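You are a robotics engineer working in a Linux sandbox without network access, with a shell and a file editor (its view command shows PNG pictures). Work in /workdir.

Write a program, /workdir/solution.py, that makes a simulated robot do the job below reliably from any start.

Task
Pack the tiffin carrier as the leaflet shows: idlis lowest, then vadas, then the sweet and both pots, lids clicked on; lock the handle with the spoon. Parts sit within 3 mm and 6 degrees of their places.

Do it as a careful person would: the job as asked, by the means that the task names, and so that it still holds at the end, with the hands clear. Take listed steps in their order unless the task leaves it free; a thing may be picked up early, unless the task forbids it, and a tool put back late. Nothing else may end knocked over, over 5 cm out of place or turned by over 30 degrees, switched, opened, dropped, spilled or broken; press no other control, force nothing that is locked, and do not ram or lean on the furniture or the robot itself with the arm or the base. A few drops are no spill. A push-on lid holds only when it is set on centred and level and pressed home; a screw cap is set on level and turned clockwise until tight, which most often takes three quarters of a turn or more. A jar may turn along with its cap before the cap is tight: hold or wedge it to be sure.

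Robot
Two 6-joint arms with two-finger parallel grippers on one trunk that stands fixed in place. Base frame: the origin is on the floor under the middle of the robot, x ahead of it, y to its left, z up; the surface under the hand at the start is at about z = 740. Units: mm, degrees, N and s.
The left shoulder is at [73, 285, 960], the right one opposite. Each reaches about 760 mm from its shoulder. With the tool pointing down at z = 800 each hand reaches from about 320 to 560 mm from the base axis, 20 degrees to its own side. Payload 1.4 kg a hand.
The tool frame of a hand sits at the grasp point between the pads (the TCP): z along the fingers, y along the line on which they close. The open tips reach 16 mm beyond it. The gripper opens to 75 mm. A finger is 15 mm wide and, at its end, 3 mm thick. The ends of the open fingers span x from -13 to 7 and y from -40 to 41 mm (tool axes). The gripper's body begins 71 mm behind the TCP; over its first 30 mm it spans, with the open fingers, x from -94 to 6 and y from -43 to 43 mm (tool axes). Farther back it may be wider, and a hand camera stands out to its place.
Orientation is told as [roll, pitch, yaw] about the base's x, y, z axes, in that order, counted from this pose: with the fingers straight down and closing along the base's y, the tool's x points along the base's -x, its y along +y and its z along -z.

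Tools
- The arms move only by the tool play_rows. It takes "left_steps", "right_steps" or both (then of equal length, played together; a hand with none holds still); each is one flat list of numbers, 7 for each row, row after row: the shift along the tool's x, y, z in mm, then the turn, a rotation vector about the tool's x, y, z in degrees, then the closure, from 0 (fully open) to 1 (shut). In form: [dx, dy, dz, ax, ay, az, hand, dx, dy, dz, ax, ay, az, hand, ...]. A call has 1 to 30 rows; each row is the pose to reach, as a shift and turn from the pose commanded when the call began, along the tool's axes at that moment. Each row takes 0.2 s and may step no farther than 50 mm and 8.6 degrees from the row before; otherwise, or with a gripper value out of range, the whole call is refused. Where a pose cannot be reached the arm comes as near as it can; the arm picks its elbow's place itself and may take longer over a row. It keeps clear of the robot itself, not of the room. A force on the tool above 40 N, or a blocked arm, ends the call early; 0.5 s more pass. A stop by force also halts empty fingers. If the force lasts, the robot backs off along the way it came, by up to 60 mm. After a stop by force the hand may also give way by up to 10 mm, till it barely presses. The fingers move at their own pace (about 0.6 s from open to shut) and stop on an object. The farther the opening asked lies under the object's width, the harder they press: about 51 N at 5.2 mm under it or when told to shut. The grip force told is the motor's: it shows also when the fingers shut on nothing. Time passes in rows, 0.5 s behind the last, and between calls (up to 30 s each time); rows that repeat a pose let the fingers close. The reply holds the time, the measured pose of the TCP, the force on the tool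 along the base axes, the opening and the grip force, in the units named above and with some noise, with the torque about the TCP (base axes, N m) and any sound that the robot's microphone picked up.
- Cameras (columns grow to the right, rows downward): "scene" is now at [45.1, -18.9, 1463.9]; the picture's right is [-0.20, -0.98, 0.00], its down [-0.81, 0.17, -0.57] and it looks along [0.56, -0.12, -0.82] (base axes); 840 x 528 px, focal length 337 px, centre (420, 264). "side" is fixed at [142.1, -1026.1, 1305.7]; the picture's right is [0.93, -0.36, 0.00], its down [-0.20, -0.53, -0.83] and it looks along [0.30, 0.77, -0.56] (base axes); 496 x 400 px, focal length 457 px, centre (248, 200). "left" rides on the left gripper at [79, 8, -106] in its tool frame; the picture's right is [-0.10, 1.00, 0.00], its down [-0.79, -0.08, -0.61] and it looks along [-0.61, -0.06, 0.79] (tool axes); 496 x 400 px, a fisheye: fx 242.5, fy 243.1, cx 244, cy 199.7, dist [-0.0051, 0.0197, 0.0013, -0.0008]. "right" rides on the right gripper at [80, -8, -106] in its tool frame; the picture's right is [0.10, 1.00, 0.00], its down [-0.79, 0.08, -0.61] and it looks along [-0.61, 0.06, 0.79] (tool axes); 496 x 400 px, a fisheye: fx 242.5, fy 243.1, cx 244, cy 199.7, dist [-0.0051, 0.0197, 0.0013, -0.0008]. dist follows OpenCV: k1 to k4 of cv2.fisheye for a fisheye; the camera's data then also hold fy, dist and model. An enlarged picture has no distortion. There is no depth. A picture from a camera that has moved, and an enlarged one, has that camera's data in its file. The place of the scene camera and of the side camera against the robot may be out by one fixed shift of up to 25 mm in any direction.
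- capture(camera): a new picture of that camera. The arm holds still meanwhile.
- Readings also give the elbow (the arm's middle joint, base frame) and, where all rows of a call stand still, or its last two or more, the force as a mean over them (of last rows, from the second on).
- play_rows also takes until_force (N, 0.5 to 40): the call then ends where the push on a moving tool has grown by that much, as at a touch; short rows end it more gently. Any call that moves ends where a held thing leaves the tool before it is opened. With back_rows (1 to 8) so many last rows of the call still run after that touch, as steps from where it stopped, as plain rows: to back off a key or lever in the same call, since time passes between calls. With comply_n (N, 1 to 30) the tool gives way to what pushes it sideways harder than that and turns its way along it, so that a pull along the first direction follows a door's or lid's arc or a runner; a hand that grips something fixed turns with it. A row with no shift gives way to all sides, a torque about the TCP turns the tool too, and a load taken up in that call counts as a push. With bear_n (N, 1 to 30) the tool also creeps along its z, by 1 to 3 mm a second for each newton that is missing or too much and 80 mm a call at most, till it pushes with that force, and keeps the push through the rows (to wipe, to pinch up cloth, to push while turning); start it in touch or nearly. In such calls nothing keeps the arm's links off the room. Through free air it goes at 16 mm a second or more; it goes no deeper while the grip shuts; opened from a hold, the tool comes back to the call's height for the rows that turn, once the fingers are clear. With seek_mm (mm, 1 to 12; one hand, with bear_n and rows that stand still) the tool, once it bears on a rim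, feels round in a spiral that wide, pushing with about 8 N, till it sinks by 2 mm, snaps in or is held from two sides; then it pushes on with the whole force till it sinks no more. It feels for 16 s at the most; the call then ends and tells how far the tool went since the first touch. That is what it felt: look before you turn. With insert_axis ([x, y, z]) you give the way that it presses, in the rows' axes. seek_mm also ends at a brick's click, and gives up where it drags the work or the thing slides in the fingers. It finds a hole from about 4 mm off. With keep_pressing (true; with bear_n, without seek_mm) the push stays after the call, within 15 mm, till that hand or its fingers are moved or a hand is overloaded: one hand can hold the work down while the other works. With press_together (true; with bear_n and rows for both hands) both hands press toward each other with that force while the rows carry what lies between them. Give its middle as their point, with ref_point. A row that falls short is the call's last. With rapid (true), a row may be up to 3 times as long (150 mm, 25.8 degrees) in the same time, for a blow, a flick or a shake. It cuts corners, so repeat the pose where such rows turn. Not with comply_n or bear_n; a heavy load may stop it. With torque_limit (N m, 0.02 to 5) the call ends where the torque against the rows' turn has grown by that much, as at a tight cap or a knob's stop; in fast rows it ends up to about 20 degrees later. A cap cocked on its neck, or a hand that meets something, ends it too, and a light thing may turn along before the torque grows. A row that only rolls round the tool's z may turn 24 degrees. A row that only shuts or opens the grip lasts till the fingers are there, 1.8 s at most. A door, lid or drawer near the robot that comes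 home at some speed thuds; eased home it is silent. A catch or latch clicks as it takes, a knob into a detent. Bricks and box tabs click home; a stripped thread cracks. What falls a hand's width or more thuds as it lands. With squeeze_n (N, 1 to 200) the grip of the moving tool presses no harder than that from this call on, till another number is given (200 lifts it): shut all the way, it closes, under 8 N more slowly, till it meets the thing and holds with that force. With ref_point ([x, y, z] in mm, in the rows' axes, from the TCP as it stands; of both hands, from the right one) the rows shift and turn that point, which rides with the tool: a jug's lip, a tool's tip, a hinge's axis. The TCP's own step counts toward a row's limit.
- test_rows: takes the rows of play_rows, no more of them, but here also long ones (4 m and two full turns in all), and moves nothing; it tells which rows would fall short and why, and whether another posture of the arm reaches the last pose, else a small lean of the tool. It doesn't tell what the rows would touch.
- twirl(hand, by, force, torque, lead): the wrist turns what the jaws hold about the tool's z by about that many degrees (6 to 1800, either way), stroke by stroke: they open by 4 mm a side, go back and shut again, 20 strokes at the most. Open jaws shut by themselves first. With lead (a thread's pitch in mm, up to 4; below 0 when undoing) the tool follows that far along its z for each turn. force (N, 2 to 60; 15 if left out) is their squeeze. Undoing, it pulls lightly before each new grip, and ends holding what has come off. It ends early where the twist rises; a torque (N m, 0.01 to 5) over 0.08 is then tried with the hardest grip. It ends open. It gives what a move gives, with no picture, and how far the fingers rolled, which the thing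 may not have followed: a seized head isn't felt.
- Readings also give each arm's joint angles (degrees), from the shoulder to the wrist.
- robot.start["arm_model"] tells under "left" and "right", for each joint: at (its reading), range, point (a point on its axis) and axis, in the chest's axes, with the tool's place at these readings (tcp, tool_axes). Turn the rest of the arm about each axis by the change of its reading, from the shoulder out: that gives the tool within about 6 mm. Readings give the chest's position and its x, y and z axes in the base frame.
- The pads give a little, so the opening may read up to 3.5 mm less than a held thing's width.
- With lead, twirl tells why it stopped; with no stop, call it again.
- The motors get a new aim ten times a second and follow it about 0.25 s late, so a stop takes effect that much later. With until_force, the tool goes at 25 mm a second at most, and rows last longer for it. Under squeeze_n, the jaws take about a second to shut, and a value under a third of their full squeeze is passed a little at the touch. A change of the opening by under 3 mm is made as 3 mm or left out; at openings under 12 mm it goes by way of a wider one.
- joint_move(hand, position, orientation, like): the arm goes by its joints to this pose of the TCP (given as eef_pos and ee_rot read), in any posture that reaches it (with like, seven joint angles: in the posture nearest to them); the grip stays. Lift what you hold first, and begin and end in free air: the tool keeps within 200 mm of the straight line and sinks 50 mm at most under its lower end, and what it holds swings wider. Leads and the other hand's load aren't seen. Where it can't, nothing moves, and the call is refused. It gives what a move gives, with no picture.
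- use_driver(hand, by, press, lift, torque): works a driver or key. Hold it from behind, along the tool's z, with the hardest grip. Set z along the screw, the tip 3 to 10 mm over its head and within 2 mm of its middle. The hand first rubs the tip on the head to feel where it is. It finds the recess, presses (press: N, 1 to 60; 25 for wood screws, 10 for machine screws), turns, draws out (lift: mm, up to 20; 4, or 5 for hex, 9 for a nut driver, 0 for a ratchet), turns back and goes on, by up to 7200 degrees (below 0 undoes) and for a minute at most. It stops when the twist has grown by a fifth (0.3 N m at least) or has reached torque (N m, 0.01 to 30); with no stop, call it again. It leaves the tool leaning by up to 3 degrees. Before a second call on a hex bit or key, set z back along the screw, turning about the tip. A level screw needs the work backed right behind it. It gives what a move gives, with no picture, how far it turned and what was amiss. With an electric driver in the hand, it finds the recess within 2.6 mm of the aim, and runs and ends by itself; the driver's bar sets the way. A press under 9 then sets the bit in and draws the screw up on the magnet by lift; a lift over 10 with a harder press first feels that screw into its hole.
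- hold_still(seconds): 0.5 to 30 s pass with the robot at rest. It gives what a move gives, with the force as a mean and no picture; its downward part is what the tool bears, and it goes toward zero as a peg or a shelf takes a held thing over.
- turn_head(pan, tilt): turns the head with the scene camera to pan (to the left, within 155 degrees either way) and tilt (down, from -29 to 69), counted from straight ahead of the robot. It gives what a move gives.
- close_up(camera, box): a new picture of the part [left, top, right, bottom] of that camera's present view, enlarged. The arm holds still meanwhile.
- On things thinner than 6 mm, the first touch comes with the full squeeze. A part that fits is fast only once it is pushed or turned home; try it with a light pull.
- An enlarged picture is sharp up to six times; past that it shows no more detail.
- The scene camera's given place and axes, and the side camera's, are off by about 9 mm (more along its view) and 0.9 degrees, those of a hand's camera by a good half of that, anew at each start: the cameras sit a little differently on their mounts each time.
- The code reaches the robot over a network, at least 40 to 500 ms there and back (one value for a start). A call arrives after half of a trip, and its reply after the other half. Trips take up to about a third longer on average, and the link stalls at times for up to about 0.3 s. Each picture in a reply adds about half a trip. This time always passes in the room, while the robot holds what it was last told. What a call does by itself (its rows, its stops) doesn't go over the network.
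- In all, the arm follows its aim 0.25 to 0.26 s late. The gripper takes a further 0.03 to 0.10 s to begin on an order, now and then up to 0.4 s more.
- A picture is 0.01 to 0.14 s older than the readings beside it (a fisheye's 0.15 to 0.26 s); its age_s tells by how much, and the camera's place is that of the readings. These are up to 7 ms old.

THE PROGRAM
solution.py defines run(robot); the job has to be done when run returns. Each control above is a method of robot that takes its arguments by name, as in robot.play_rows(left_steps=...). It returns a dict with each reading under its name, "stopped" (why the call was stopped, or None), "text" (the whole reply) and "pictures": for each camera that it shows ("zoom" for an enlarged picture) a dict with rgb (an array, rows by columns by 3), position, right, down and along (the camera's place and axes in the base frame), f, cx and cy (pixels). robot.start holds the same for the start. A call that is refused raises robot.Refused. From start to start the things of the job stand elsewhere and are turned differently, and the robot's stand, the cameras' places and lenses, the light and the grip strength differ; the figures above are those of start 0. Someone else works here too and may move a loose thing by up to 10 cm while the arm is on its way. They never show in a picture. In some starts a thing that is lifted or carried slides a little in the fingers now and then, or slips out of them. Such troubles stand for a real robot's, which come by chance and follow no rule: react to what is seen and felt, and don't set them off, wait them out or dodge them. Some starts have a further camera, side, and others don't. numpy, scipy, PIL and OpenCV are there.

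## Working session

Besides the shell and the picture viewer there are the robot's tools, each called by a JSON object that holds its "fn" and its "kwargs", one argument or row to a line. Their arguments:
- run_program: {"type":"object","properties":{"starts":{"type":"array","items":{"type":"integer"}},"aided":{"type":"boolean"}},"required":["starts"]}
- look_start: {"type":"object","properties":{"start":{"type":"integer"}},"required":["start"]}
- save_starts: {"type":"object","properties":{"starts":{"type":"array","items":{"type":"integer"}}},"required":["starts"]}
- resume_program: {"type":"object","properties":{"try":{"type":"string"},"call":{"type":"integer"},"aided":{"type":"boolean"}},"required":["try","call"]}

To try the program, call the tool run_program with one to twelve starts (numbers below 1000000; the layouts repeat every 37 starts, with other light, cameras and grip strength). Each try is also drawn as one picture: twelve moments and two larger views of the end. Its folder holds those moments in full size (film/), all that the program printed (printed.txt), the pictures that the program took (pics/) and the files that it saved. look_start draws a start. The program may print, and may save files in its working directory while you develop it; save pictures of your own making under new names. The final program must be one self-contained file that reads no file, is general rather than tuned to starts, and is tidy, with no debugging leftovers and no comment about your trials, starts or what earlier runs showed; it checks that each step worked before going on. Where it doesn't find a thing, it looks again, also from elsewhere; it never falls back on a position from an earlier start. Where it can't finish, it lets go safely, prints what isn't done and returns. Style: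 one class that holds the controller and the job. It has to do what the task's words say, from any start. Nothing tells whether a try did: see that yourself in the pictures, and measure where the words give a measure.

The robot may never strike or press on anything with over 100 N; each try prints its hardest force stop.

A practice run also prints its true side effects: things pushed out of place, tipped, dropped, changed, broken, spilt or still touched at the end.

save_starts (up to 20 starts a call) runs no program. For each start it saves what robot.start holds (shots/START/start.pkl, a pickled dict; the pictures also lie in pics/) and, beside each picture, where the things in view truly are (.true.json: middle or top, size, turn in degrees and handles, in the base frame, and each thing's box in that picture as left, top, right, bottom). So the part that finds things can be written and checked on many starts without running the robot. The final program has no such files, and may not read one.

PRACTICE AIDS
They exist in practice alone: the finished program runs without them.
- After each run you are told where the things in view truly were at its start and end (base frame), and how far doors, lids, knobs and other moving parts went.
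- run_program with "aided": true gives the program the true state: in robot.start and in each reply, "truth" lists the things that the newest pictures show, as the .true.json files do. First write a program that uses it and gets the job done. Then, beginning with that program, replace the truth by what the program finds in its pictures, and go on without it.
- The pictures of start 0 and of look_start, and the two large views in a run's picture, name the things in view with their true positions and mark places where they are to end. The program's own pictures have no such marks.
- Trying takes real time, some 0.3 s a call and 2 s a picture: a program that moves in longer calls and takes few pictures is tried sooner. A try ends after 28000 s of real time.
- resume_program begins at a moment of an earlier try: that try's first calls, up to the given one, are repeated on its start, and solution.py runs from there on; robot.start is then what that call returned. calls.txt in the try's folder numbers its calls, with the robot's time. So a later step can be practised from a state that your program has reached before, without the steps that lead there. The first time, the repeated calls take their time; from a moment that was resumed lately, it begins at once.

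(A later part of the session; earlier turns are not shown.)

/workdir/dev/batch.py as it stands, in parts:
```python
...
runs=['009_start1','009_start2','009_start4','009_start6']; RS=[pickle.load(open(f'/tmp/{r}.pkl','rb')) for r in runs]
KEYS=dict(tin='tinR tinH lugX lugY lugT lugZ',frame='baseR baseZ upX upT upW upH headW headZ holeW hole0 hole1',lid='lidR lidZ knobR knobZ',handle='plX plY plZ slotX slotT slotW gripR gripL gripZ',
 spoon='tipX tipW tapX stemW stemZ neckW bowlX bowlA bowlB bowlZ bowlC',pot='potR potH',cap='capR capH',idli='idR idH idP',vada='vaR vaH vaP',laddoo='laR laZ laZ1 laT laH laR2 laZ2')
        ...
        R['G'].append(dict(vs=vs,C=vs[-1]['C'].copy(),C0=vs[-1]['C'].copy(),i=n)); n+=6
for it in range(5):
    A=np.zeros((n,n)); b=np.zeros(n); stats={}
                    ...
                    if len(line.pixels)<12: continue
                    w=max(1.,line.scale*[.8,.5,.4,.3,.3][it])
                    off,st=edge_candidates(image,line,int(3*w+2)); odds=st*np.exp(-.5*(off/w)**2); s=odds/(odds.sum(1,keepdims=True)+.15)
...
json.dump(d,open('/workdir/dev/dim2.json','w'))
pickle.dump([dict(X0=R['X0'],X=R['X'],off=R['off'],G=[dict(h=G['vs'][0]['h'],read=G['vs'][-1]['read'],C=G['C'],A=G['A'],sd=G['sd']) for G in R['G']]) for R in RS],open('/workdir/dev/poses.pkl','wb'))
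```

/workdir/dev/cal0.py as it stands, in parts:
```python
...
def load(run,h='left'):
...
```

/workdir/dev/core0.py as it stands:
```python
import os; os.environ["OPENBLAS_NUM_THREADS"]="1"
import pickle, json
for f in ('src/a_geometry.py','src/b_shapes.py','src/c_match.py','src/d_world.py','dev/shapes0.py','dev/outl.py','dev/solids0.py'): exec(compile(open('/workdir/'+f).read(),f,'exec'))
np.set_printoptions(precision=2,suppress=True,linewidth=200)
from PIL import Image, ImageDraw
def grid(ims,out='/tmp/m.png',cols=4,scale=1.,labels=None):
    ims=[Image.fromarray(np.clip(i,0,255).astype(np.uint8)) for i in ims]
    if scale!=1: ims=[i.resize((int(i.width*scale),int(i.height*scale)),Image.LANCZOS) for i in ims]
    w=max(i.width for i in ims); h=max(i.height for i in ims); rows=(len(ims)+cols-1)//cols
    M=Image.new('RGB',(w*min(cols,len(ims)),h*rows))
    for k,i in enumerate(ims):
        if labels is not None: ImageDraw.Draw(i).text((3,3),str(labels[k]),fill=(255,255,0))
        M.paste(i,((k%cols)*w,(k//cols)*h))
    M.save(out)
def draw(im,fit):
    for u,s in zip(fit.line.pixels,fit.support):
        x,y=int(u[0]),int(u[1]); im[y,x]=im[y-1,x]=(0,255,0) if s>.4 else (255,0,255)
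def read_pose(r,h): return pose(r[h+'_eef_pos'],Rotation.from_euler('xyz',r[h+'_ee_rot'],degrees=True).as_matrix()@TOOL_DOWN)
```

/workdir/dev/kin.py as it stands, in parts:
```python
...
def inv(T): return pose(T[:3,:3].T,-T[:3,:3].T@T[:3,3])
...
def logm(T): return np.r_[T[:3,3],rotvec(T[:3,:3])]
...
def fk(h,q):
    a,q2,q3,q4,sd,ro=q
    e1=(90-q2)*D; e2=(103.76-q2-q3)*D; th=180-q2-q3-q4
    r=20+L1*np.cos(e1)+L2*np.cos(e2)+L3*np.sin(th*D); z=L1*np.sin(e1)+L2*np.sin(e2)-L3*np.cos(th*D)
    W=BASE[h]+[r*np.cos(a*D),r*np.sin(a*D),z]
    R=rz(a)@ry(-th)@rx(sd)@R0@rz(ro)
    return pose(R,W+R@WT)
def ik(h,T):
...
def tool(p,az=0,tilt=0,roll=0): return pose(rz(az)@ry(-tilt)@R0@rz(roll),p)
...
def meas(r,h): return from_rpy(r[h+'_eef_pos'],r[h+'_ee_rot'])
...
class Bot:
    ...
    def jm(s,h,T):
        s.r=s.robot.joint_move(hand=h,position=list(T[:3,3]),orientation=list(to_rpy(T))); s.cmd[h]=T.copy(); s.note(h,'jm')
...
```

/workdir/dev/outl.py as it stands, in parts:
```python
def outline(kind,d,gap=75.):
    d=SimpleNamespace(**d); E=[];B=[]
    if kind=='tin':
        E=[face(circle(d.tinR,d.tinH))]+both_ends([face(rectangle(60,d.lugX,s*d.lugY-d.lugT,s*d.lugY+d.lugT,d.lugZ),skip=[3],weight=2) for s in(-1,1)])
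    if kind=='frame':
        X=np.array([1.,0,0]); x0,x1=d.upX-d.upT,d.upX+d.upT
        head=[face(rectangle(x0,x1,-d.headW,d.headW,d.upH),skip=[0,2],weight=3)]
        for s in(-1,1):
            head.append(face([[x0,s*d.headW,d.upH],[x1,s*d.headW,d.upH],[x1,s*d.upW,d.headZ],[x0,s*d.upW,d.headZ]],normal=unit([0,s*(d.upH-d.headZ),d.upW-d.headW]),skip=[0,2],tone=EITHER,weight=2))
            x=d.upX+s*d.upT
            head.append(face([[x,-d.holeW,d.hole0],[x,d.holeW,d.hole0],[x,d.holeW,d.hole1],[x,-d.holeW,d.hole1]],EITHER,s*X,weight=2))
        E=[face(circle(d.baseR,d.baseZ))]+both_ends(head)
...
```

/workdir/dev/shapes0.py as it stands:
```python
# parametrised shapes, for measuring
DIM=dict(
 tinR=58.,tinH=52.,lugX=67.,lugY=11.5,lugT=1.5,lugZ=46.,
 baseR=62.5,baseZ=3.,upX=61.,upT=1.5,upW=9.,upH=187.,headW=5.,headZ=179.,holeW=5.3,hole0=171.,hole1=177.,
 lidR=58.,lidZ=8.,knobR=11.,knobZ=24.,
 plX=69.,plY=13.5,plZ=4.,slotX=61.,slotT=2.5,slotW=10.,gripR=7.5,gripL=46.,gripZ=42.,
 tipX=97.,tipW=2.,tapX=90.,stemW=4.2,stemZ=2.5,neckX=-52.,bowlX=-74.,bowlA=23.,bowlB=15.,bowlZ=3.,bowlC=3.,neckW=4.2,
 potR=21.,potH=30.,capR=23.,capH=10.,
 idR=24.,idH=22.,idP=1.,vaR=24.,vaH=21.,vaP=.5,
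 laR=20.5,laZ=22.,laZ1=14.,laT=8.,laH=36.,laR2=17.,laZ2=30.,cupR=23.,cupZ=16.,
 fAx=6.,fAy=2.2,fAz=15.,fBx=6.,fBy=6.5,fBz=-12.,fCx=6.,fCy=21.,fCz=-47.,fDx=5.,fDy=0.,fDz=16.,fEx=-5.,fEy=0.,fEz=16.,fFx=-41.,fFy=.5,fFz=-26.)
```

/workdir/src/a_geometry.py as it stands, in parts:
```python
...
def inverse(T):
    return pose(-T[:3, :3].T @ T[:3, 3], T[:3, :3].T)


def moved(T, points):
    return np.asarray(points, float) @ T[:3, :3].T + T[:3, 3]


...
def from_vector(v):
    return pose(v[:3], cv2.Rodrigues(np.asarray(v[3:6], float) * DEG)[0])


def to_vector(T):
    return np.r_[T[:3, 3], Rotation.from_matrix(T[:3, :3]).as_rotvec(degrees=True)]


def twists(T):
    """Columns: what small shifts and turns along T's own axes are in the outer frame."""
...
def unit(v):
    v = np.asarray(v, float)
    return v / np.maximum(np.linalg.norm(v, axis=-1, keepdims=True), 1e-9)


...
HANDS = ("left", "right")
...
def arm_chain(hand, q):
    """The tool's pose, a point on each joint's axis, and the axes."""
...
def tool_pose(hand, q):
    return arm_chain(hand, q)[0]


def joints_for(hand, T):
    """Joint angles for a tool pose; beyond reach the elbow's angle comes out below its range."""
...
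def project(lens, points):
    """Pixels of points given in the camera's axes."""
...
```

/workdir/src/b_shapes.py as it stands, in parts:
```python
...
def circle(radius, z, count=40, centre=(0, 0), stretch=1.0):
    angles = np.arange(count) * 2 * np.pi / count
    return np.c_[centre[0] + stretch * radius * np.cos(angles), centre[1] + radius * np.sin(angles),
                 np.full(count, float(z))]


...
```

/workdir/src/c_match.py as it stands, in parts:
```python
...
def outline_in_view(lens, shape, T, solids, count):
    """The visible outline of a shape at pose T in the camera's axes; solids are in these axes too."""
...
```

```bash
cd /workdir; cat > dev/over.py <<'EOF'
import sys; sys.path.insert(0,'/workdir/dev')
from core0 import *
d=json.load(open('/workdir/dev/dim2.json')); PP=pickle.load(open('/workdir/dev/poses.pkl','rb'))
kind=sys.argv[1]; N=int(sys.argv[2]); focus=np.array(eval(sys.argv[3]),float); half=float(sys.argv[4]); ims=[]; labs=[]
for r,pp in zip(['009_start1','009_start2','009_start4','009_start6'],PP):
    R=pickle.load(open(f'/tmp/{r}.pkl','rb')); V=[v for v in R['views'] if not v['finger']]
    for vs,G in zip([V[:4]]+[V[i:i+2] for i in range(4,len(V),2)],pp['G']):
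        v=vs[-1]; c=v['pic']
        for j in v['seen']:
            k,T=R['things'][j]
            if k!=kind: continue
            T=inverse(G['C'])@T; line=outline_in_view(c,outline(k,d),T,v['sol'],150)
            for f in ([focus,focus*[-1,-1,1]] if focus[:2].any() and kind!='spoon' else [focus]):
                u=project(c,moved(T,f))[0]; s=half*line.scale
                if (u<s*.5).any() or (u>496-s*.5).any(): continue
                K=230/s; M=np.array([[K,0,230-K*(u[0]-.5)],[0,K,230-K*(u[1]-.5)]]); im=cv2.warpAffine(c['rgb'],M,(460,460),flags=cv2.INTER_CUBIC)
                for p in (line.pixels-.5)@M[:,:2].T+M[:,2]: cv2.circle(im,tuple(int(a) for a in p.round()),1,(255,0,255),-1)
                ims.append((line.scale,im))
ims.sort(key=lambda a:-a[0]); print(len(ims)); grid([i[1] for i in ims[:N]],cols=4,labels=[round(i[0],1) for i in ims])
EOF
python3 dev/over.py tin 8 "[50,0,45]" 40
```

```text
31
```

View /tmp/m.png

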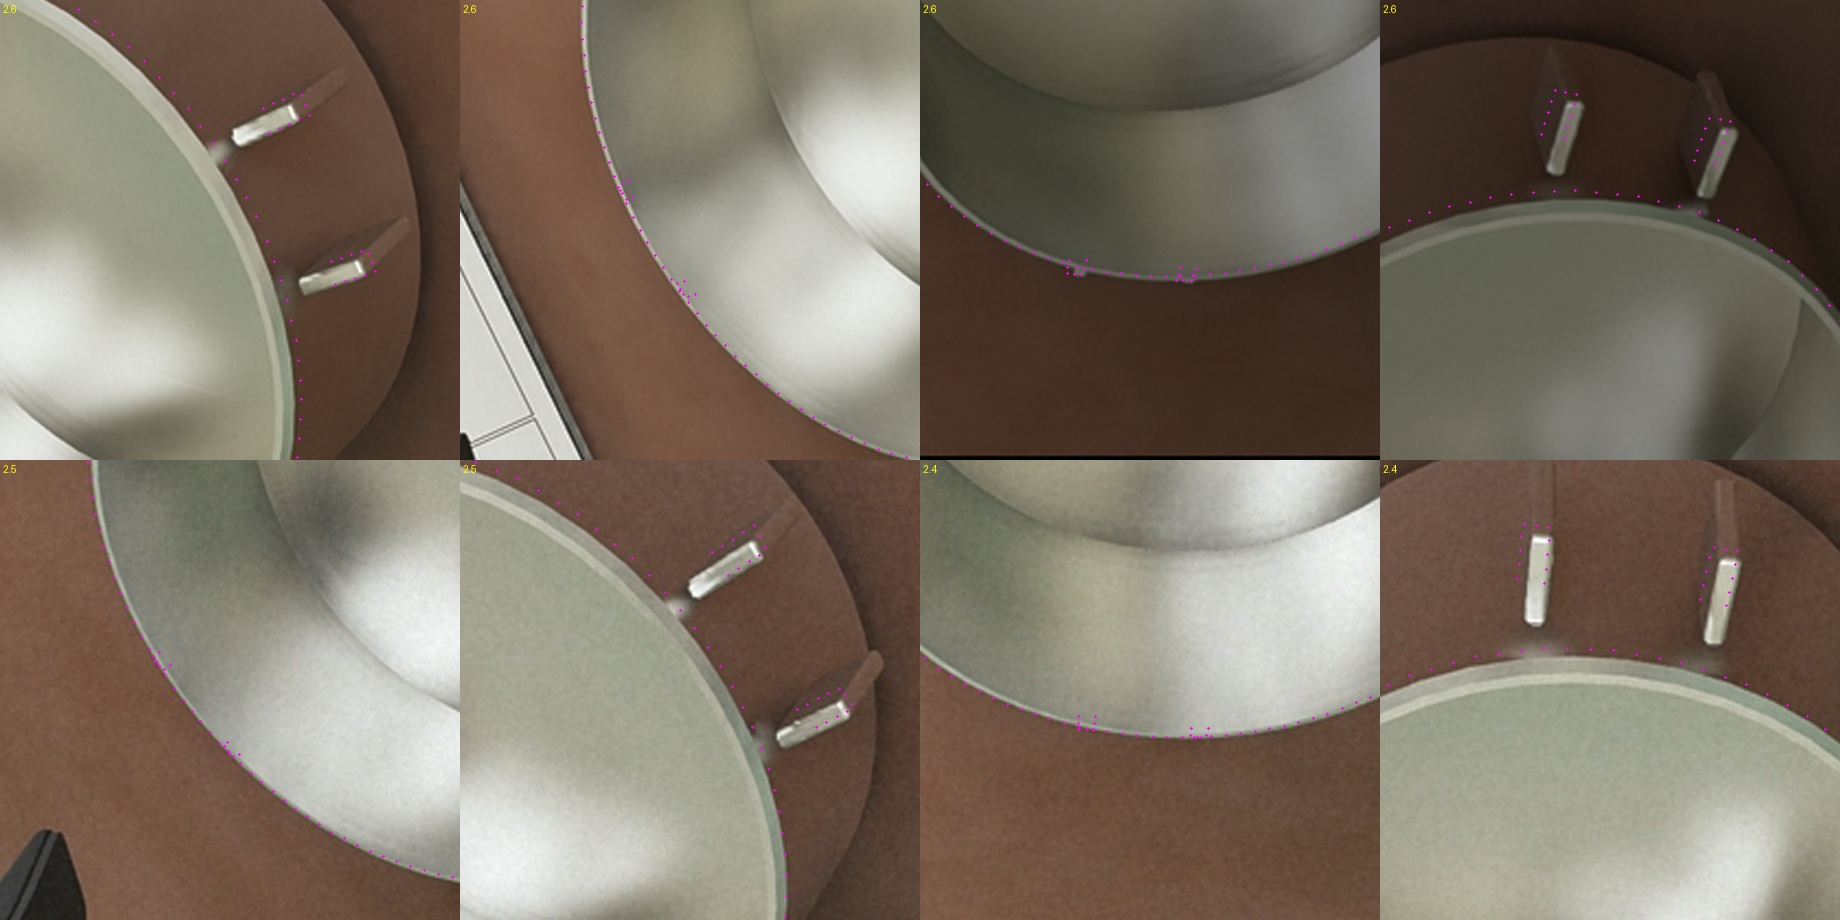

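```bash
cd /workdir; sed -i "s/E=\[face(circle(d.tinR,d.tinH))\]+both_ends(\[face(rectangle(60,/B=[(lathe([(d.tinR,d.tinH),(d.tinR2,52)]),BRIGHT,1)]; E=both_ends([face(rectangle(60,/" dev/outl.py
sed -i "s/tin='tinR tinH/tin='tinR tinH tinR2/" dev/batch.py
sed -i "s/pickle.dump(\[dict(X0=R\['X0'\],/pickle.dump([dict(T=R['T'],X0=R['X0'],/" dev/batch.py
sed -i "s/k,T=R\['things'\]\[j\]/k,T=R['things'][j][0],pp['T'][j]/" dev/over.py
python3 - <<'EOF'
import json
d=json.load(open('/workdir/dev/dim2.json')); d['tinR2']=57.; d['tinR']=58.; json.dump(d,open('/workdir/dev/dim.json','w'))
EOF
sed -i "s/\[.8,.5,.4,.3,.3\]\[it\]/[.6,.4,.3][it]/; s/for it in range(5)/for it in range(3)/" dev/batch.py
(python3 dev/replay.py 009_start1 009_start2 > /tmp/a.txt &  python3 dev/replay.py 009_start4 009_start6 > /tmp/b.txt; wait); cat /tmp/a.txt /tmp/b.txt | awk '/start|scene/{print "  fails:",n,s; print; n=0; s=""; next}{n++; if(n<8) s=s" | "$0}' | grep -v "fails: 0"; python3 dev/batch.py | tail -2
cat > dev/kinfit.py <<'EOF'
import sys; sys.path.insert(0,'/workdir/dev')
from core0 import *
from scipy.optimize import least_squares
PP=pickle.load(open('/workdir/dev/poses.pkl','rb'))
def torques(h,q):
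    T,p,a=arm_chain(h,q); ms=[(1.5,(p[1]+p[2])/2,1),(1.0,(p[2]+p[3])/2,2),(.45,(p[3]+p[4])/2,3),(.4,p[4],4),(.8,moved(T,[-35,0,-95]),5)]
    return np.array([sum(np.cross(c-p[j],[0,0,-9.81e-3*m])@a[j] for m,c,k in ms if k>=j) for j in range(6)])
arms=[(h,R['X'][h],R['off'][h],[G for G in R['G'] if G['h']==h]) for R in PP for h in HANDS]
for h,X,o,Gs in arms:
    for G in Gs: G['tau']=torques(h,G['read']); w,V=np.linalg.eigh(G['A']+1e-6*np.eye(6)); G['W']=np.linalg.cholesky(np.linalg.inv(V@np.diag(1/np.maximum(w,1e-6))@V.T+np.diag([.3,.3,.3,.03,.03,.03])**2)).T
def res(v,mode,raw=False):
    out=[]; g=v[:12]
    for k,(h,X,o,Gs) in enumerate(arms):
        p=v[12+12*k:][:12]
        for G in Gs:
            q=G['read']+o+p[:6]+g[:6]*(G['tau']-[0,5,4,1,0,0])*(mode>0)+g[6:]*np.tanh(G['tau']/.05)*(mode>1)*[0,1,0,1,1,1]
            e=to_vector(inverse(G['C'])@tool_pose(h,q)@X@from_vector(p[6:])); out.append(e if raw else G['W']@e)
        if not raw: out.append(p/np.r_[[3]*6,[.5]*3,[.15]*3])
    return np.array(out) if raw else np.concatenate(out+[g])
for mode in (0,1,2):
    s=least_squares(res,np.zeros(12+12*len(arms)),args=(mode,),loss='soft_l1',max_nfev=8); r=res(s.x,mode,True)
    print(mode,round(s.cost),s.x[:12].round(3),np.median(np.abs(r),0)*1.48)
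print(np.array([np.r_[o+s.x[12+12*k:][:6],s.x[18+12*k:][:6]] for k,(h,X,o,Gs) in enumerate(arms)]))
print(np.median([G['sd'] for a in arms for G in a[3]],0))
EOF
python3 dev/kinfit.py
```

```text
  fails: 6  | 34 pot 0.39 6 | 48 lid 0.85 59 | 49 tin 0.08 0 | 50 pot 0.08 2 | 52 tin 0.37 4 | 62 pot 0.38 2
009_start1 left [-0.5  -2.25  2.34 -2.38  0.94  1.13] [ 2.16 -2.31  1.1   0.45  0.25  0.34]
009_start1 right [ 1.39  3.26 -3.29  4.37 -2.15 -1.11] [-5.49 -0.89 -3.19  0.28  0.07  0.41]
scene [11.68  8.97 20.7  -0.41  0.33  0.22]
  fails: 7  | 20 pot 0.37 5 | 22 pot 0.36 9 | 24 pot 0.29 2 | 45 pot 0.39 11 | 56 pot 0.29 2 | 58 pot 0.35 6 | 60 vada 0.25 2
009_start2 left [-0.74 -2.07  2.25 -2.65  0.07 -2.92] [ 1.68  1.91  4.85  0.57 -0.2  -0.4 ]
009_start2 right [-0.35 -1.75  1.9  -1.79  1.16 -2.26] [ 2.53  3.48 -4.91  0.11 -0.28 -0.02]
scene [-11.31   7.46   2.7   -0.1    0.43  -0.19]
  fails: 8  | 16 idli 0.37 20 | 16 vada 0.61 58 | 47 laddoo 0.15 1 | 48 pot 0.24 1 | 48 spoon 0.39 19 | 48 cap 0.0 0 | 48 cap 0.07 1
009_start4 left [-0.41 -1.98  2.14 -2.11  0.22 -3.26] [ 3.64 -0.38  1.66 -0.33  0.39 -0.14]
009_start4 right [ 0.11 -1.5   1.36 -1.14 -0.49  0.61] [10.97  4.39  2.46 -0.57 -0.03 -0.32]
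scene [3.27 9.4  2.32 0.19 0.33 0.42]
  fails: 8  | 23 vada 0.22 8 | 26 pot 0.36 5 | 45 spoon 0.89 42 | 47 handle 0.83 73 | 49 cap 0.84 45 | 51 spoon 0.04 1 | 51 handle 0.83 96
009_start6 left [-0.22 -1.4   0.14  0.26 -0.37  0.17] [-0.75  0.51 -8.83  0.03 -0.34 -0.28]
009_start6 right [ 0.36 -2.24  1.63 -1.61 -1.36  0.06] [  4.94  -5.85 -14.98   0.53   0.35  -0.13]
scene [-14.38  11.06  -3.51  -0.04  -0.04  -0.85]
2 {'pot': (96, 0.45, 0.82), 'laddoo': (49, 0.3, 0.83), 'spoon': (49, 0.19, 0.85), 'tin': (145, 0.42, 0.83), 'handle': (52, 0.24, 0.85), 'lid': (25, 0.19, 0.84), 'vada': (197, 0.19, 0.85), 'idli': (218, 0.3, 0.85), 'frame': (40, 0.43, 0.78), 'cap': (85, 0.21, 0.84)}
tinR=57.74(0.03) tinH=49.63(0.06) tinR2=57.45(0.05) lugX=67.21(0.06) lugY=11.35(0.03) lugT=1.65(0.02) lugZ=43.06(0.06) baseR=62.65(0.04) baseZ=3.64(0.10) upX=60.94(0.05) upT=1.31(0.04) upW=8.59(0.06) upH=185.89(0.13) headW=4.93(0.20) headZ=179.42(0.40) holeW=5.07(0.12) hole0=170.66(0.15) hole1=177.07(0.15) lidR=58.30(0.05) lidZ=7.54(0.14) knobR=11.15(0.08) knobZ=23.70(0.16) plX=69.09(0.06) plY=13.76(0.03) plZ=4.60(0.09) slotX=61.03(0.04) slotT=2.52(0.03) slotW=9.42(0.07) gripR=7.12(0.03) gripL=45.67(0.09) gripZ=41.99(0.10) tipX=97.07(0.22) tipW=2.05(0.18) tapX=90.94(0.55) stemW=4.10(0.04) stemZ=5.43(0.19) neckW=4.15(0.04) bowlX=-74.83(0.21) bowlA=21.98(0.09) bowlB=15.03(0.06) bowlZ=5.92(0.21) bowlC=1.74(0.95) potR=21.77(0.01) potH=29.63(0.06) capR=23.87(0.02) capH=10.78(0.07) idR=24.15(0.01) idH=24.64(0.09) idP=1.00(0.01) vaR=23.78(0.01) vaH=21.12(0.09) vaP=0.48(0.01) laR=19.53(0.03) laZ=23.77(0.28) laZ1=12.32(0.09) laT=9.37(0.48) laH=34.50(0.34) laR2=18.29(0.12) laZ2=26.65(0.19) pu=-0.10(0.01) pv=-0.15(0.01)
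0 2070 [0. 0. 0. 0. 0. 0. 0. 0. 0. 0. 0. 0.] [1.76 2.6  1.56 0.24 0.21 0.28]
1 1857 [ 0.    0.09 -0.2   0.37  0.97  0.2   0.    0.   -0.    0.   -0.    0.  ] [1.78 2.3  1.53 0.28 0.22 0.22]
2 1830 [ 0.    0.08 -0.17  0.24 -0.01 -0.31 -0.   -0.03 -0.    0.11  0.12  0.06] [1.89 2.21 1.55 0.23 0.23 0.23]
[[-0.46 -1.87  2.36 -2.56  0.73  1.2  -0.03  0.85 -1.64 -0.2   0.04  0.04]
 [ 1.62  2.32 -2.8   4.88 -2.28 -0.83  1.62 -0.31  1.78  0.11  0.05  0.1 ]
 [-0.49 -2.14  2.83 -3.12 -0.15 -2.71 -0.83  1.07 -0.27  0.11 -0.01  0.04]
 [-0.49 -1.75  2.13 -1.78  1.25 -2.38 -0.03  0.51 -0.49 -0.28 -0.11 -0.07]
 [-0.16 -1.85  2.42 -2.42 -0.01 -3.24 -0.41  1.69 -0.84 -0.02 -0.13 -0.  ]
 [-0.02 -1.16  1.69 -1.43 -0.55  0.47  0.41  2.34 -0.97 -0.09  0.12  0.03]
 [-0.01 -1.12  0.98 -0.61 -0.28  0.26 -0.43  0.82 -2.51 -0.21 -0.11  0.03]
 [ 0.01 -2.74  1.94 -1.37 -1.37  0.    0.17  0.61  0.44  0.15  0.04 -0.02]]
[0.37 0.41 0.25 0.08 0.07 0.05]
```

```bash
cd /workdir; cat > dev/kinfit2.py <<'EOF'
import sys; sys.path.insert(0,'/workdir/dev')
exec(open('/workdir/dev/kinfit.py').read().split('def res')[0])
# linear model about the filter's solution; evidence for groups of parameters
rows=[]
for k,(h,X,o,Gs) in enumerate(arms):
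    for G in Gs:
        q=G['read']+o; T,p,a=arm_chain(h,q); C=T@X; Ti=twists(inverse(C))
        e=to_vector(inverse(C)@G['C']); Jq=Ti@np.c_[np.cross(p,a)*DEG,a].T
        sh=lambda v: Ti@np.r_[v,0,0,0]; ro=lambda pt,ax: Ti@np.r_[np.cross(pt,ax)*DEG,ax]
        F=dict(off=Jq,mount=np.eye(6),gauge=Ti@twists(T),sag=Jq*(G['tau']-[0,5,4,1,0,0]),sagarm=Jq*(G['tau']-[0,5,4,1,0,0]),
          base=np.array([sh(v) for v in np.eye(3)]).T, tiltb=np.array([ro(p[0],v) for v in np.eye(3)[:2]]).T,
          links=np.array([sh(unit(p[i+1]-p[i])) for i in range(4)]).T, scale=Jq*(q-[0,20,100,30,0,0])/57.3,
          sign=Jq*np.tanh(G['tau']/.05), skew=np.array([ro(p[i],ax) for i in (1,2,3) for ax in (UP,np.cross(a[1],UP))]).T,
          harm1=np.c_[Jq*np.sin(q*DEG),Jq*np.cos(q*DEG)],harm2=np.c_[Jq*np.sin(2*q*DEG),Jq*np.cos(2*q*DEG)],harm4=np.c_[Jq*np.sin(4*q*DEG),Jq*np.cos(4*q*DEG)],play=Jq)
        rows.append((k,e,np.linalg.inv(G['W'].T@G['W']),F,G,Jq))
N=len(rows); y=np.concatenate([r[1] for r in rows]); arm=np.repeat([r[0] for r in rows],6); view=np.repeat(np.arange(N),6)
from scipy.linalg import block_diag
Rm=block_diag(*[r[2] for r in rows])
def K(name,sig):
    F=np.vstack([r[3][name] for r in rows])*sig; k=F@F.T
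    return k if name in('gauge','sag') else k*(view[:,None]==view) if name=='play' else k*(arm[:,None]==arm)
def nll(ks):
    S=Rm+sum(K(n,s) for n,s in ks.items()); L=np.linalg.cholesky(S); z=np.linalg.solve(L,y); return .5*z@z+np.log(np.diag(L)).sum()
ks=dict(off=3,mount=np.r_[[.5]*3,[.12]*3],gauge=np.r_[2,.1,2,.1,1,.1],play=.15)
print(nll(ks))
cands=dict(play=[.05,.1,.15,.2,.3],sag=[.1,.3],sagarm=[.03,.1,.3],base=[.5,1,2,4],tiltb=[.1,.2,.5],links=[.5,1,2],scale=[.1,.3,.6,1],sign=[.05,.1,.3],skew=[.05,.1,.3],harm1=[.1,.3,.6],harm2=[.1,.3],harm4=[.05,.1,.2])
for step in range(6):
    r={(n,s):nll({**ks,n:s}) for n,ss in cands.items() for s in ss}; top=sorted(r,key=r.get)[:5]
    print([(t,round(r[t])) for t in top]); ks[top[0][0]]=top[0][1]
for j in range(6):
    b=np.ones(6)*ks['play']; r={}
    for s in (.02,.05,.1,.15,.2,.3,.4): b[j]=s; r[s]=round(nll({**ks,'play':b.copy()}))
    print(j,r); b[j]=min(r,key=r.get); ks['play']=b
S=Rm+sum(K(n,s) for n,s in ks.items()); al=np.linalg.solve(S,y)
for n in ks:
    if n in('gauge','sag'): F=np.vstack([r[3][n] for r in rows]); print(n,np.array(ks[n])**2*(F.T@al))
    elif n not in('play','off'): print(n); print(np.array([np.array(ks[n])**2*(np.vstack([r[3][n] for r in rows])[arm==k].T@al[arm==k]) for k in range(8)]))
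pickle.dump([(r[0],r[4]['read'],r[4]['tau'],ks['play']**2*(r[5].T@al[view==i])) for i,r in enumerate(rows)],open('/tmp/play.pkl','wb'))
EOF
python3 dev/kinfit2.py
```

```text
1821.962469552955
[(('base', 4), 253), (('base', 2), 302), (('base', 1), 493), (('play', 0.3), 904), (('base', 0.5), 920)]
[(('tiltb', 0.5), 93), (('tiltb', 0.2), 117), (('tiltb', 0.1), 168), (('play', 0.2), 207), (('sign', 0.3), 216)]
[(('links', 1), 81), (('links', 2), 82), (('links', 0.5), 86), (('sagarm', 0.03), 88), (('harm2', 0.1), 89)]
[(('sagarm', 0.03), 77), (('sign', 0.1), 80), (('sagarm', 0.1), 80), (('sign', 0.05), 80), (('sag', 0.1), 80)]
[(('sign', 0.1), 76), (('sign', 0.05), 76), (('play', 0.15), 77), (('sagarm', 0.03), 77), (('base', 4), 77)]
[(('play', 0.1), 70), (('play', 0.15), 76), (('sagarm', 0.03), 76), (('base', 4), 76), (('tiltb', 0.5), 76)]
0 {0.02: 116, 0.05: 88, 0.1: 70, 0.15: 75, 0.2: 86, 0.3: 110, 0.4: 130}
1 {0.02: 86, 0.05: 77, 0.1: 70, 0.15: 74, 0.2: 82, 0.3: 102, 0.4: 120}
2 {0.02: 62, 0.05: 63, 0.1: 70, 0.15: 82, 0.2: 94, 0.3: 118, 0.4: 138}
3 {0.02: 86, 0.05: 74, 0.1: 62, 0.15: 63, 0.2: 69, 0.3: 87, 0.4: 105}
4 {0.02: 129, 0.05: 99, 0.1: 62, 0.15: 52, 0.2: 54, 0.3: 68, 0.4: 83}
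5 {0.02: 66, 0.05: 57, 0.1: 52, 0.15: 59, 0.2: 69, 0.3: 92, 0.4: 111}
mount
[[-0.22  0.13  0.05 -0.01  0.04  0.06]
 [ 0.87 -0.99 -0.52 -0.08  0.15 -0.03]
 [ 0.04  0.21  0.15  0.1  -0.06 -0.05]
 [-0.07  0.41  0.31 -0.12 -0.1  -0.07]
 [-0.04 -0.51 -0.61  0.05 -0.07 -0.05]
 [ 0.26  0.22  0.14 -0.09  0.14  0.07]
 [-0.68  0.21 -0.19  0.05 -0.1   0.03]
 [-0.04  0.57  0.72  0.06  0.04  0.02]]
gauge [-0.67  0.01 -1.6  -0.03 -0.   -0.01]
base
[[ -6.13   0.17  -2.05]
 [ 17.34   2.61  -4.15]
 [ -7.34  -1.67   0.35]
 [ -4.82   2.7   -0.95]
 [ -6.48   1.59  -1.98]
 [ -5.86   0.86  -1.06]
 [ -4.89   1.1   -0.68]
 [-11.56   0.97   2.32]]
tiltb
[[ 0.01 -0.72]
 [ 0.12 -0.6 ]
 [ 0.7   0.01]
 [-0.15 -1.01]
 [ 0.57 -0.57]
 [ 0.05 -1.3 ]
 [-0.15 -0.35]
 [-0.1  -0.52]]
links
[[-0.47 -0.5  -0.09 -1.07]
 [-0.3  -0.34  0.04  0.  ]
 [-1.17 -1.67 -1.65 -0.72]
 [-0.53 -1.08 -0.15  0.11]
 [ 0.21 -0.23 -0.36 -0.02]
 [ 0.71  0.21  0.89 -0.69]
 [ 0.91  0.52  0.87 -1.02]
 [-0.36 -1.86 -1.92 -0.15]]
sagarm
[[ 0.    0.03  0.   -0.    0.    0.  ]
 [ 0.    0.01  0.   -0.    0.    0.  ]
 [ 0.    0.01  0.    0.    0.   -0.  ]
 [ 0.    0.04 -0.    0.01  0.    0.  ]
 [ 0.    0.05  0.01  0.01  0.   -0.  ]
 [ 0.    0.04 -0.01  0.01  0.    0.  ]
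 [ 0.    0.04  0.01  0.01  0.   -0.  ]
 [ 0.   -0.06 -0.01 -0.    0.    0.  ]]
sign
[[ 0.    0.   -0.    0.    0.07  0.07]
 [ 0.   -0.    0.    0.    0.04  0.02]
 [ 0.    0.   -0.   -0.    0.04 -0.03]
 [ 0.    0.   -0.    0.02  0.05  0.08]
 [ 0.    0.   -0.   -0.    0.11 -0.08]
 [ 0.    0.   -0.    0.03  0.06  0.1 ]
 [ 0.    0.05  0.   -0.    0.07 -0.01]
 [ 0.    0.   -0.   -0.01  0.12  0.03]]
```

```bash
cd /workdir; cat > dev/fric.py <<'EOF'
import sys; sys.path.insert(0,'/workdir/dev')
exec(open('/workdir/dev/kinfit.py').read().split('arms=[')[0])
for run in ('009_start1','009_start2','009_start4','009_start6','004_start0'):
    L=[e for e in pickle.load(open(f'/workdir/runs/{run}/log.pkl','rb')) if e['kind'] in('go','jm')]
    for h in HANDS:
        M=[e for e in L if e['h']==h]
        if len(M)<10: continue
        qc=np.array([joints_for(h,e['cmd']) for e in M]); qr=np.array([joints_for(h,read_pose(e['r'],h)) for e in M]); tau=np.array([torques(h,q) for q in qr])
        dq=np.diff(qc,axis=0); er=(qr-qc)[1:]; tau=tau[1:]; s=''
        for j in range(6):
            ok=np.abs(dq[:,j])>2
            if ok.sum()<5: continue
            A=np.c_[np.sign(dq[ok,j]),np.ones(ok.sum()),tau[ok,j]*(j>0)]; x=np.linalg.lstsq(A,er[ok,j],rcond=None)[0]
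            s+=f' | {x[0]:.2f} {x[1]:.2f} {x[2]:.2f} ~{np.std(A@x-er[ok,j]):.2f}'
        print(run[4:],h[0],s)
    if run=='004_start0':
        for a,b in list(zip(dq,er))[-26:]: print(a,b)
EOF
python3 dev/fric.py
```

```text
start1 l  | -0.13 -0.03 0.00 ~0.11 | -0.26 -0.05 -0.00 ~0.22 | -0.38 1.70 -0.28 ~0.24 | -0.14 -0.12 0.19 ~0.22 | -0.28 0.02 -0.00 ~0.19 | -0.27 0.01 2.53 ~0.07
start1 r  | -0.11 0.03 0.00 ~0.12 | -0.36 -0.38 0.06 ~0.35 | -0.29 0.41 -0.07 ~0.34 | -0.26 -0.17 0.16 ~0.39 | -0.05 -0.01 -0.13 ~0.18 | -0.29 -0.04 -5.76 ~0.14
start2 l  | -0.16 0.04 0.00 ~0.18 | -0.23 -0.40 0.05 ~0.22 | -0.18 -1.55 0.29 ~0.38 | -0.15 -0.09 -0.04 ~0.27 | -0.22 -0.12 -0.51 ~0.17 | -0.25 -0.05 4.27 ~0.23
start2 r  | 0.03 0.09 0.00 ~0.19 | -0.25 -0.16 0.03 ~0.21 | -0.30 -0.17 0.03 ~0.31 | -0.18 -0.13 0.23 ~0.31 | -0.04 -0.11 0.27 ~0.17 | 0.02 0.05 8.21 ~0.18
start4 l  | -0.09 0.09 0.00 ~0.15 | -0.17 -0.20 0.02 ~0.24 | -0.29 0.02 0.02 ~0.32 | -0.14 0.10 -0.27 ~0.32 | -0.04 0.05 1.62 ~0.16 | -0.10 0.10 -2.30 ~0.16
start4 r  | -0.15 0.04 0.00 ~0.18 | -0.11 -0.09 0.01 ~0.31 | -0.26 -0.29 0.06 ~0.39 | -0.21 -0.03 -0.15 ~0.38 | -0.13 -0.06 1.22 ~0.25 | -0.03 -0.12 8.02 ~0.21
start6 l  | 0.18 -0.56 0.00 ~1.87 | -0.43 -1.56 -0.01 ~4.92 | 1.24 39.18 -8.00 ~5.97 | -0.75 2.33 10.43 ~4.00 | 0.77 -0.06 -2.84 ~1.39 | 1.09 3.32 95.41 ~4.93
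start6 r  | -0.14 0.03 0.00 ~0.23 | 0.01 -0.11 0.03 ~0.83 | -0.01 -4.11 0.72 ~1.39 | 0.16 -0.28 0.92 ~0.86 | -0.10 0.15 -2.32 ~0.13 | -0.24 0.07 10.54 ~0.24
start0 l  | -0.08 0.01 0.00 ~0.12 | -0.26 -0.17 0.03 ~0.29 | -0.13 1.79 -0.36 ~0.31 | -0.15 0.09 0.09 ~0.24 | -0.38 -0.11 -5.28 ~0.17 | -0.21 -0.01 3.92 ~0.14
[-0.58  0.59 -1.36  1.28  0.55 -0.4 ] [ 0.12 -0.57  0.55 -0.42 -0.38  0.1 ]
[-0.2   0.8  -2.6   2.03  0.14 -0.87] [ 0.06 -0.12  0.04  0.09 -0.17  0.37]
[ -13.93  -25.81   43.37  -46.51    8.54 -106.44] [ 0.14  0.6  -0.6   0.44 -0.25  0.28]
[ 12.16  30.87 -42.1   31.13  -9.74   5.51] [ 0.16 -0.6   0.64 -0.24  0.23 -0.06]
[  0.04 -14.76   6.24  10.98  -0.42  23.92] [-0.08  0.25  0.04 -0.44  0.21 -0.19]
[  8.09 -14.64  42.31 -28.61  -0.36  -3.95] [-0.04 -0.07  0.05 -0.13  0.32  0.2 ]
[-1.15  0.96 -1.69  1.56 -0.95  0.38] [ 0.06 -0.53  0.43 -0.14  0.4  -0.14]
[ 0.07 -0.07  0.4  -0.53 -0.44  1.18] [ 0.05 -0.17 -0.01  0.08  0.3  -0.37]
[ 0.31  0.72 -0.3   0.03 -0.99 -0.49] [-0.12 -0.2   0.03  0.12  0.27  0.14]
[ 0.06 -0.12  0.48 -0.57  0.44 -0.26] [-0.08 -0.1  -0.3   0.36 -0.12  0.2 ]
[-0.68  0.53 -0.45  0.56  0.92  1.01] [ 0.21 -0.06  0.04  0.13 -0.29 -0.3 ]
[ 0.03  1.99 -2.58  2.71 -0.1   1.62] [ 0.05 -0.08 -0.07  0.14 -0.15 -0.26]
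[-0.46 -0.35  2.62 -3.06 -0.29 -0.91] [ 0.03  0.11 -0.1   0.14  0.14  0.07]
[-0.29 -0.13  0.24  0.22  0.61 -0.6 ] [ 0.1   0.29 -0.31  0.1  -0.1   0.06]
[  2.75  -0.9  -22.4    6.14   0.78 -32.27] [-0.13 -0.2   0.   -0.02 -0.39  0.04]
[ -2.74  -8.41   0.69  21.2    0.63 125.33] [ 0.24  0.36 -0.2  -0.09 -0.23 -0.21]
[ -1.99   4.97   4.79 -22.78  -2.13 -31.74] [ 0.   -0.21 -0.44  0.36  0.2   0.34]
[  16.33    6.01   -7.54   14.78    1.64 -100.25] [-0.14  0.63 -0.46  0.02  0.19  0.22]
[ 0.09 -1.94  2.87 -2.43 -0.33 -0.4 ] [-0.11  0.41 -0.42  0.39  0.09  0.05]
[-0.01 -1.55  3.24 -2.76 -0.51 -1.04] [-0.12  0.35 -0.12  0.03  0.22  0.29]
[ 0.36 -0.35  0.74 -0.58 -0.07  0.29] [-0.24  0.69 -0.47  0.29  0.21  0.03]
[-0.21  0.57 -0.85  0.42  0.04 -0.15] [-0.12  0.22  0.06  0.09  0.17  0.18]
[-0.49  0.32 -0.37  0.42  0.8   0.04] [ 0.09 -0.1   0.08 -0.09 -0.18 -0.  ]
[ 0.06 -0.61  0.6  -0.43  0.19 -0.52] [-0.15  0.38 -0.35  0.12  0.05  0.08]
[ 0.03  0.54 -0.79  0.38 -0.01 -0.29] [-0.09 -0.1   0.33 -0.09 -0.07  0.15]
[-0.34 -0.04  0.33 -0.54  0.84 -0.26] [ 0.15 -0.08  0.05 -0.05 -0.5   0.45]
```

```bash
cd /workdir; cat > solution.py <<'EOF'
import sys; sys.path.insert(0,'/workdir/dev')
from kin import *
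def run(robot):
    b=Bot(robot); h='right'; out=[]
    b.jm('left',fk('left',[70,-10,105,70,0,0]))
    q0=ik(h,tool([470,-150,1000],20,30,10)); b.jm(h,fk(h,q0))
    def go(q,tag,hold=0,**k):
        b.go(h,fk(h,q),hold=hold,**k); r=ik(h,meas(b.r,h)); out.append((tag,q.copy(),r,b.r['time'],b.r[h+'_wrist_force'])); return r
    q=q0.copy(); sg=np.array([1,1,-1,1,1,1])
    for k in range(4): go(q,'hold')
    for s,n in((1,16),(-1,24),(1,16)):
        for k in range(n): q=q+s*.1*sg; go(q,'ramp')
    rng=np.random.default_rng(0)
    for gain in (1.,.6):
        for k in range(6):
            t=q0+rng.normal(size=6)*2; q=t.copy()
            for i in range(7): r=go(q,f'loop{gain}_{k}'); out[-1]+=(t,); q=q+gain*(t-r)
    for k in range(4):
        # slow straight descents
        T=fk(h,q0); go(q0,'up'); T[2,3]-=20; go(ik(h,T),'slow',step=[20,5,2,1][k]); go(ik(h,T),'hold')
    pickle.dump(out,open('out.pkl','wb'))
EOF
```

```text
(no output)
```

{"fn": "run_program", "kwargs": {
  "starts": [0],
  "aided": true
}}

```text
start 0: the program ran to its end; ended at 159 s after 158 calls; force stops 0; side effects: none; picture: runs/011_start0/film.png
truly, at the start (base frame, mm): tiffin frame middle [496.0, -198.0, 833.0], turned 89.0 degrees; tiffin tin middle [595.0, -13.0, 766.0], turned -27.0 degrees; tiffin tin middle [592.0, -367.0, 766.0], turned 97.0 degrees; tiffin tin middle [566.0, 191.0, 766.0], turned -54.0 degrees; idli middle [366.0, 153.0, 755.0], turned -85.0 degrees; vada middle [288.0, 146.0, 754.0], turned -85.0 degrees; idli middle [372.0, 75.0, 755.0], turned -85.0 degrees; vada middle [294.0, 69.0, 754.0], turned -85.0 degrees; idli middle [378.0, -3.0, 755.0], turned -85.0 degrees; vada middle [301.0, -9.0, 754.0], turned -85.0 degrees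; chutney pot middle [264.0, -421.0, 755.0], turned -159.0 degrees; chutney pot middle [476.0, -341.0, 755.0], turned 57.0 degrees; laddoo sweet middle [379.0, -215.0, 758.0], turned -168.0 degrees; tiffin lid middle [652.0, -545.0, 752.0], turned 178.0 degrees; carrying handle middle [407.0, -504.0, 765.0], turned 135.0 degrees; tiffin spoon middle [298.0, -566.0, 754.0], turned -90.0 degrees
truly, at the end (base frame, mm): tiffin frame middle [496.0, -198.0, 833.0], turned 89.0 degrees; tiffin tin middle [595.0, -13.0, 766.0], turned -27.0 degrees; tiffin tin middle [592.0, -367.0, 766.0], turned 97.0 degrees; tiffin tin middle [566.0, 191.0, 766.0], turned -54.0 degrees; idli middle [366.0, 153.0, 755.0], turned -85.0 degrees; vada middle [288.0, 146.0, 754.0], turned -85.0 degrees; idli middle [372.0, 75.0, 755.0], turned -85.0 degrees; vada middle [294.0, 69.0, 754.0], turned -85.0 degrees; idli middle [378.0, -3.0, 755.0], turned -85.0 degrees; vada middle [301.0, -9.0, 754.0], turned -85.0 degrees; chutney pot middle [264.0, -421.0, 755.0], turned -159.0 degrees; chutney pot middle [476.0, -341.0, 755.0], turned 57.0 degrees; laddoo sweet middle [379.0, -215.0, 758.0], turned -168.0 degrees; tiffin lid middle [652.0, -545.0, 752.0], turned 178.0 degrees; carrying handle middle [407.0, -504.0, 765.0], turned 135.0 degrees; tiffin spoon middle [298.0, -566.0, 754.0], turned -90.0 degrees
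```

```bash
cd /workdir; python3 - <<'EOF'
import sys; sys.path.insert(0,'/workdir/dev')
from kin import *
O=pickle.load(open('runs/011_start0/out.pkl','rb')); q0=O[0][1]
f=lambda v:' '.join(f'{x:5.2f}' for x in v)
for o in O[:60:2]: print(o[0][0],f'{o[1][0]-q0[0]:4.1f} |',f((o[2]-q0)*[1,1,-1,1,1,1]))
for i in range(60,144,7): print(O[i][0],' '.join(f"{np.linalg.norm(logm(inv(fk('right',o[5]))@fk('right',o[2]))[:3]):.1f}" for o in O[i:i+7]), '|',f(O[i+6][2]-O[i+6][5]))
for o in O[60:67]+O[102:109]: print(f(o[1]-o[5]),'|',f(o[2]-o[5]))
for o in O[144:]: print(o[0],f(o[2]-o[1]),fk('right',o[2])[:3,3]-fk('right',o[1])[:3,3])
EOF
```

```text
h  0.0 |  0.14 -0.19  0.12 -0.24 -0.33 -0.03
h  0.0 |  0.14 -0.19  0.10 -0.27 -0.33 -0.03
r  0.1 |  0.27 -0.21  0.08 -0.27 -0.35 -0.00
r  0.3 |  0.32  0.08  0.12  0.14 -0.11  0.19
r  0.5 |  0.54  0.33  0.41  0.50  0.24  0.42
r  0.7 |  0.56  0.35  0.46  0.55  0.64  0.62
r  0.9 |  0.95  0.59  0.46  0.60  0.59  0.82
r  1.1 |  1.05  0.98  1.06  0.98  0.68  0.92
r  1.3 |  1.24  1.14  1.02  1.00  0.94  1.30
r  1.5 |  1.48  1.37  1.35  1.37  1.02  1.45
r  1.5 |  1.43  1.30  1.29  1.26  1.64  1.41
r  1.3 |  1.42  1.45  1.41  1.39  1.41  1.32
r  1.1 |  1.18  1.32  1.08  0.93  1.28  1.26
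r  0.9 |  1.13  1.22  0.99  0.88  1.19  1.02
r  0.7 |  0.69  1.17  1.01  0.81  0.97  0.80
r  0.5 |  0.63  0.68  0.32  0.28  0.68  0.62
r  0.3 |  0.47  0.74  0.34  0.34  0.68  0.49
r  0.1 |  0.24  0.61  0.31  0.38  0.07  0.26
r -0.1 |  0.17  0.32  0.07 -0.04 -0.17  0.16
r -0.3 | -0.10  0.25 -0.05 -0.06 -0.09 -0.16
r -0.5 | -0.39  0.18  0.10  0.00 -0.27 -0.43
r -0.7 | -0.74 -0.04 -0.20 -0.26 -0.22 -0.75
r -0.7 | -0.52 -0.44 -0.67 -0.78 -0.66 -0.69
r -0.5 | -0.44 -0.46 -0.47 -0.47 -0.53 -0.70
r -0.3 | -0.32 -0.52 -0.54 -0.45 -0.23 -0.50
r -0.1 | -0.32 -0.21 -0.04  0.13 -0.07 -0.47
r  0.1 |  0.02 -0.21 -0.03  0.13 -0.15 -0.17
r  0.3 |  0.21 -0.17 -0.14 -0.01  0.17  0.17
r  0.5 |  0.38  0.10  0.18  0.22  0.22  0.34
r  0.7 |  0.69  0.25  0.36  0.51  0.21  0.64
loop1.0_0 3.3 1.9 1.2 1.6 1.6 1.1 1.9 | -0.04 -0.22 -0.06  0.04  0.21  0.06
loop1.0_1 1.7 1.7 1.9 1.7 1.8 1.8 0.5 | -0.10 -0.04  0.08  0.03  0.19  0.06
loop1.0_2 4.1 2.5 0.8 1.1 1.4 0.8 0.3 |  0.03 -0.02  0.05 -0.08 -0.01  0.00
loop1.0_3 3.6 1.3 1.1 1.3 1.0 1.6 1.7 |  0.10  0.14  0.13 -0.19  0.09 -0.23
loop1.0_4 3.3 1.2 0.5 0.7 1.3 1.7 2.0 | -0.20 -0.14  0.02 -0.21  0.11 -0.11
loop1.0_5 2.0 1.6 0.7 0.7 0.7 3.7 1.7 |  0.12 -0.06 -0.18  0.04  0.04 -0.08
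loop0.6_0 3.1 2.3 1.3 0.8 0.4 0.4 0.6 | -0.01 -0.04 -0.04 -0.04  0.09 -0.11
loop0.6_1 2.9 1.0 1.6 2.4 2.0 2.1 1.3 |  0.07  0.07  0.11 -0.00 -0.03  0.02
loop0.6_2 2.8 1.9 0.7 0.5 0.5 2.5 1.3 |  0.12  0.21 -0.06 -0.05 -0.33  0.20
loop0.6_3 3.2 1.6 1.1 0.7 2.1 0.9 1.3 | -0.08 -0.17  0.10 -0.18 -0.05 -0.21
loop0.6_4 1.7 1.6 1.2 0.5 0.4 0.6 0.6 |  0.03 -0.09  0.09 -0.12  0.10  0.05
loop0.6_5 1.1 0.7 0.5 0.4 0.4 0.3 1.2 |  0.00  0.08 -0.14 -0.13  0.03  0.02
 0.00  0.00  0.00  0.00  0.00  0.00 |  0.14  0.29  0.12  0.07  0.23 -0.07
-0.14 -0.29 -0.12 -0.07 -0.23  0.07 |  0.06  0.34 -0.15  0.24 -0.09 -0.06
-0.20 -0.63  0.03 -0.31 -0.15  0.13 |  0.11 -0.01 -0.16 -0.00 -0.16  0.02
-0.32 -0.62  0.19 -0.30  0.02  0.11 |  0.04 -0.07 -0.13 -0.09 -0.09  0.03
-0.35 -0.55  0.32 -0.22  0.11  0.08 | -0.12 -0.27  0.19 -0.01 -0.03 -0.00
-0.23 -0.28  0.13 -0.21  0.14  0.08 |  0.00 -0.25  0.19 -0.02 -0.09  0.10
-0.23 -0.03 -0.05 -0.19  0.23 -0.03 | -0.04 -0.22 -0.06  0.04  0.21  0.06
 0.00  0.00  0.00  0.00  0.00  0.00 | -0.03 -0.05 -0.40 -0.03 -0.08 -0.16
 0.02  0.03  0.24  0.02  0.05  0.10 | -0.25  0.05  0.26 -0.03  0.28 -0.28
 0.17  0.00  0.09  0.03 -0.12  0.27 |  0.12 -0.13  0.26 -0.01 -0.11  0.21
 0.10  0.08 -0.07  0.04 -0.05  0.14 |  0.06  0.08 -0.01  0.03  0.02  0.15
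 0.06  0.03 -0.06  0.03 -0.06  0.05 | -0.04  0.03 -0.11  0.07 -0.00  0.15
 0.09  0.01  0.00 -0.02 -0.06 -0.04 | -0.05  0.05 -0.16  0.20  0.02  0.15
 0.12 -0.02  0.10 -0.14 -0.07 -0.12 | -0.01 -0.04 -0.04 -0.04  0.09 -0.11
up  0.12  0.45  0.22 -0.13  0.21  0.33 [-0.6  1.7 -4.3]
slow  0.10  0.53 -0.41  0.32  0.21  0.30 [ 0.   1.7 -1.9]
hold  0.12  0.52 -0.32  0.25  0.20  0.32 [-0.1  1.8 -2.2]
up  0.12  0.32  0.19 -0.26  0.16  0.30 [ 0.   1.7 -3. ]
slow  0.15  0.41 -0.20  0.15  0.07  0.33 [-0.2  1.6 -2. ]
hold  0.15  0.38 -0.19  0.16  0.07  0.34 [-0.3  1.6 -1.9]
up  0.13  0.17  0.41 -0.12  0.14  0.24 [-1.4  1.2 -3.4]
slow  0.09  0.29 -0.36  0.21  0.16  0.26 [ 0.2  1.5 -0.3]
hold  0.09  0.29 -0.38  0.24  0.16  0.26 [ 0.2  1.5 -0.2]
up  0.00  0.15  0.17 -0.07  0.22  0.20 [-0.5  0.7 -1.9]
slow  0.03  0.23 -0.30  0.22  0.19  0.21 [ 0.1  1.  -0.2]
hold  0.04  0.22 -0.28  0.21  0.19  0.22 [ 0.   1.1 -0.2]
```

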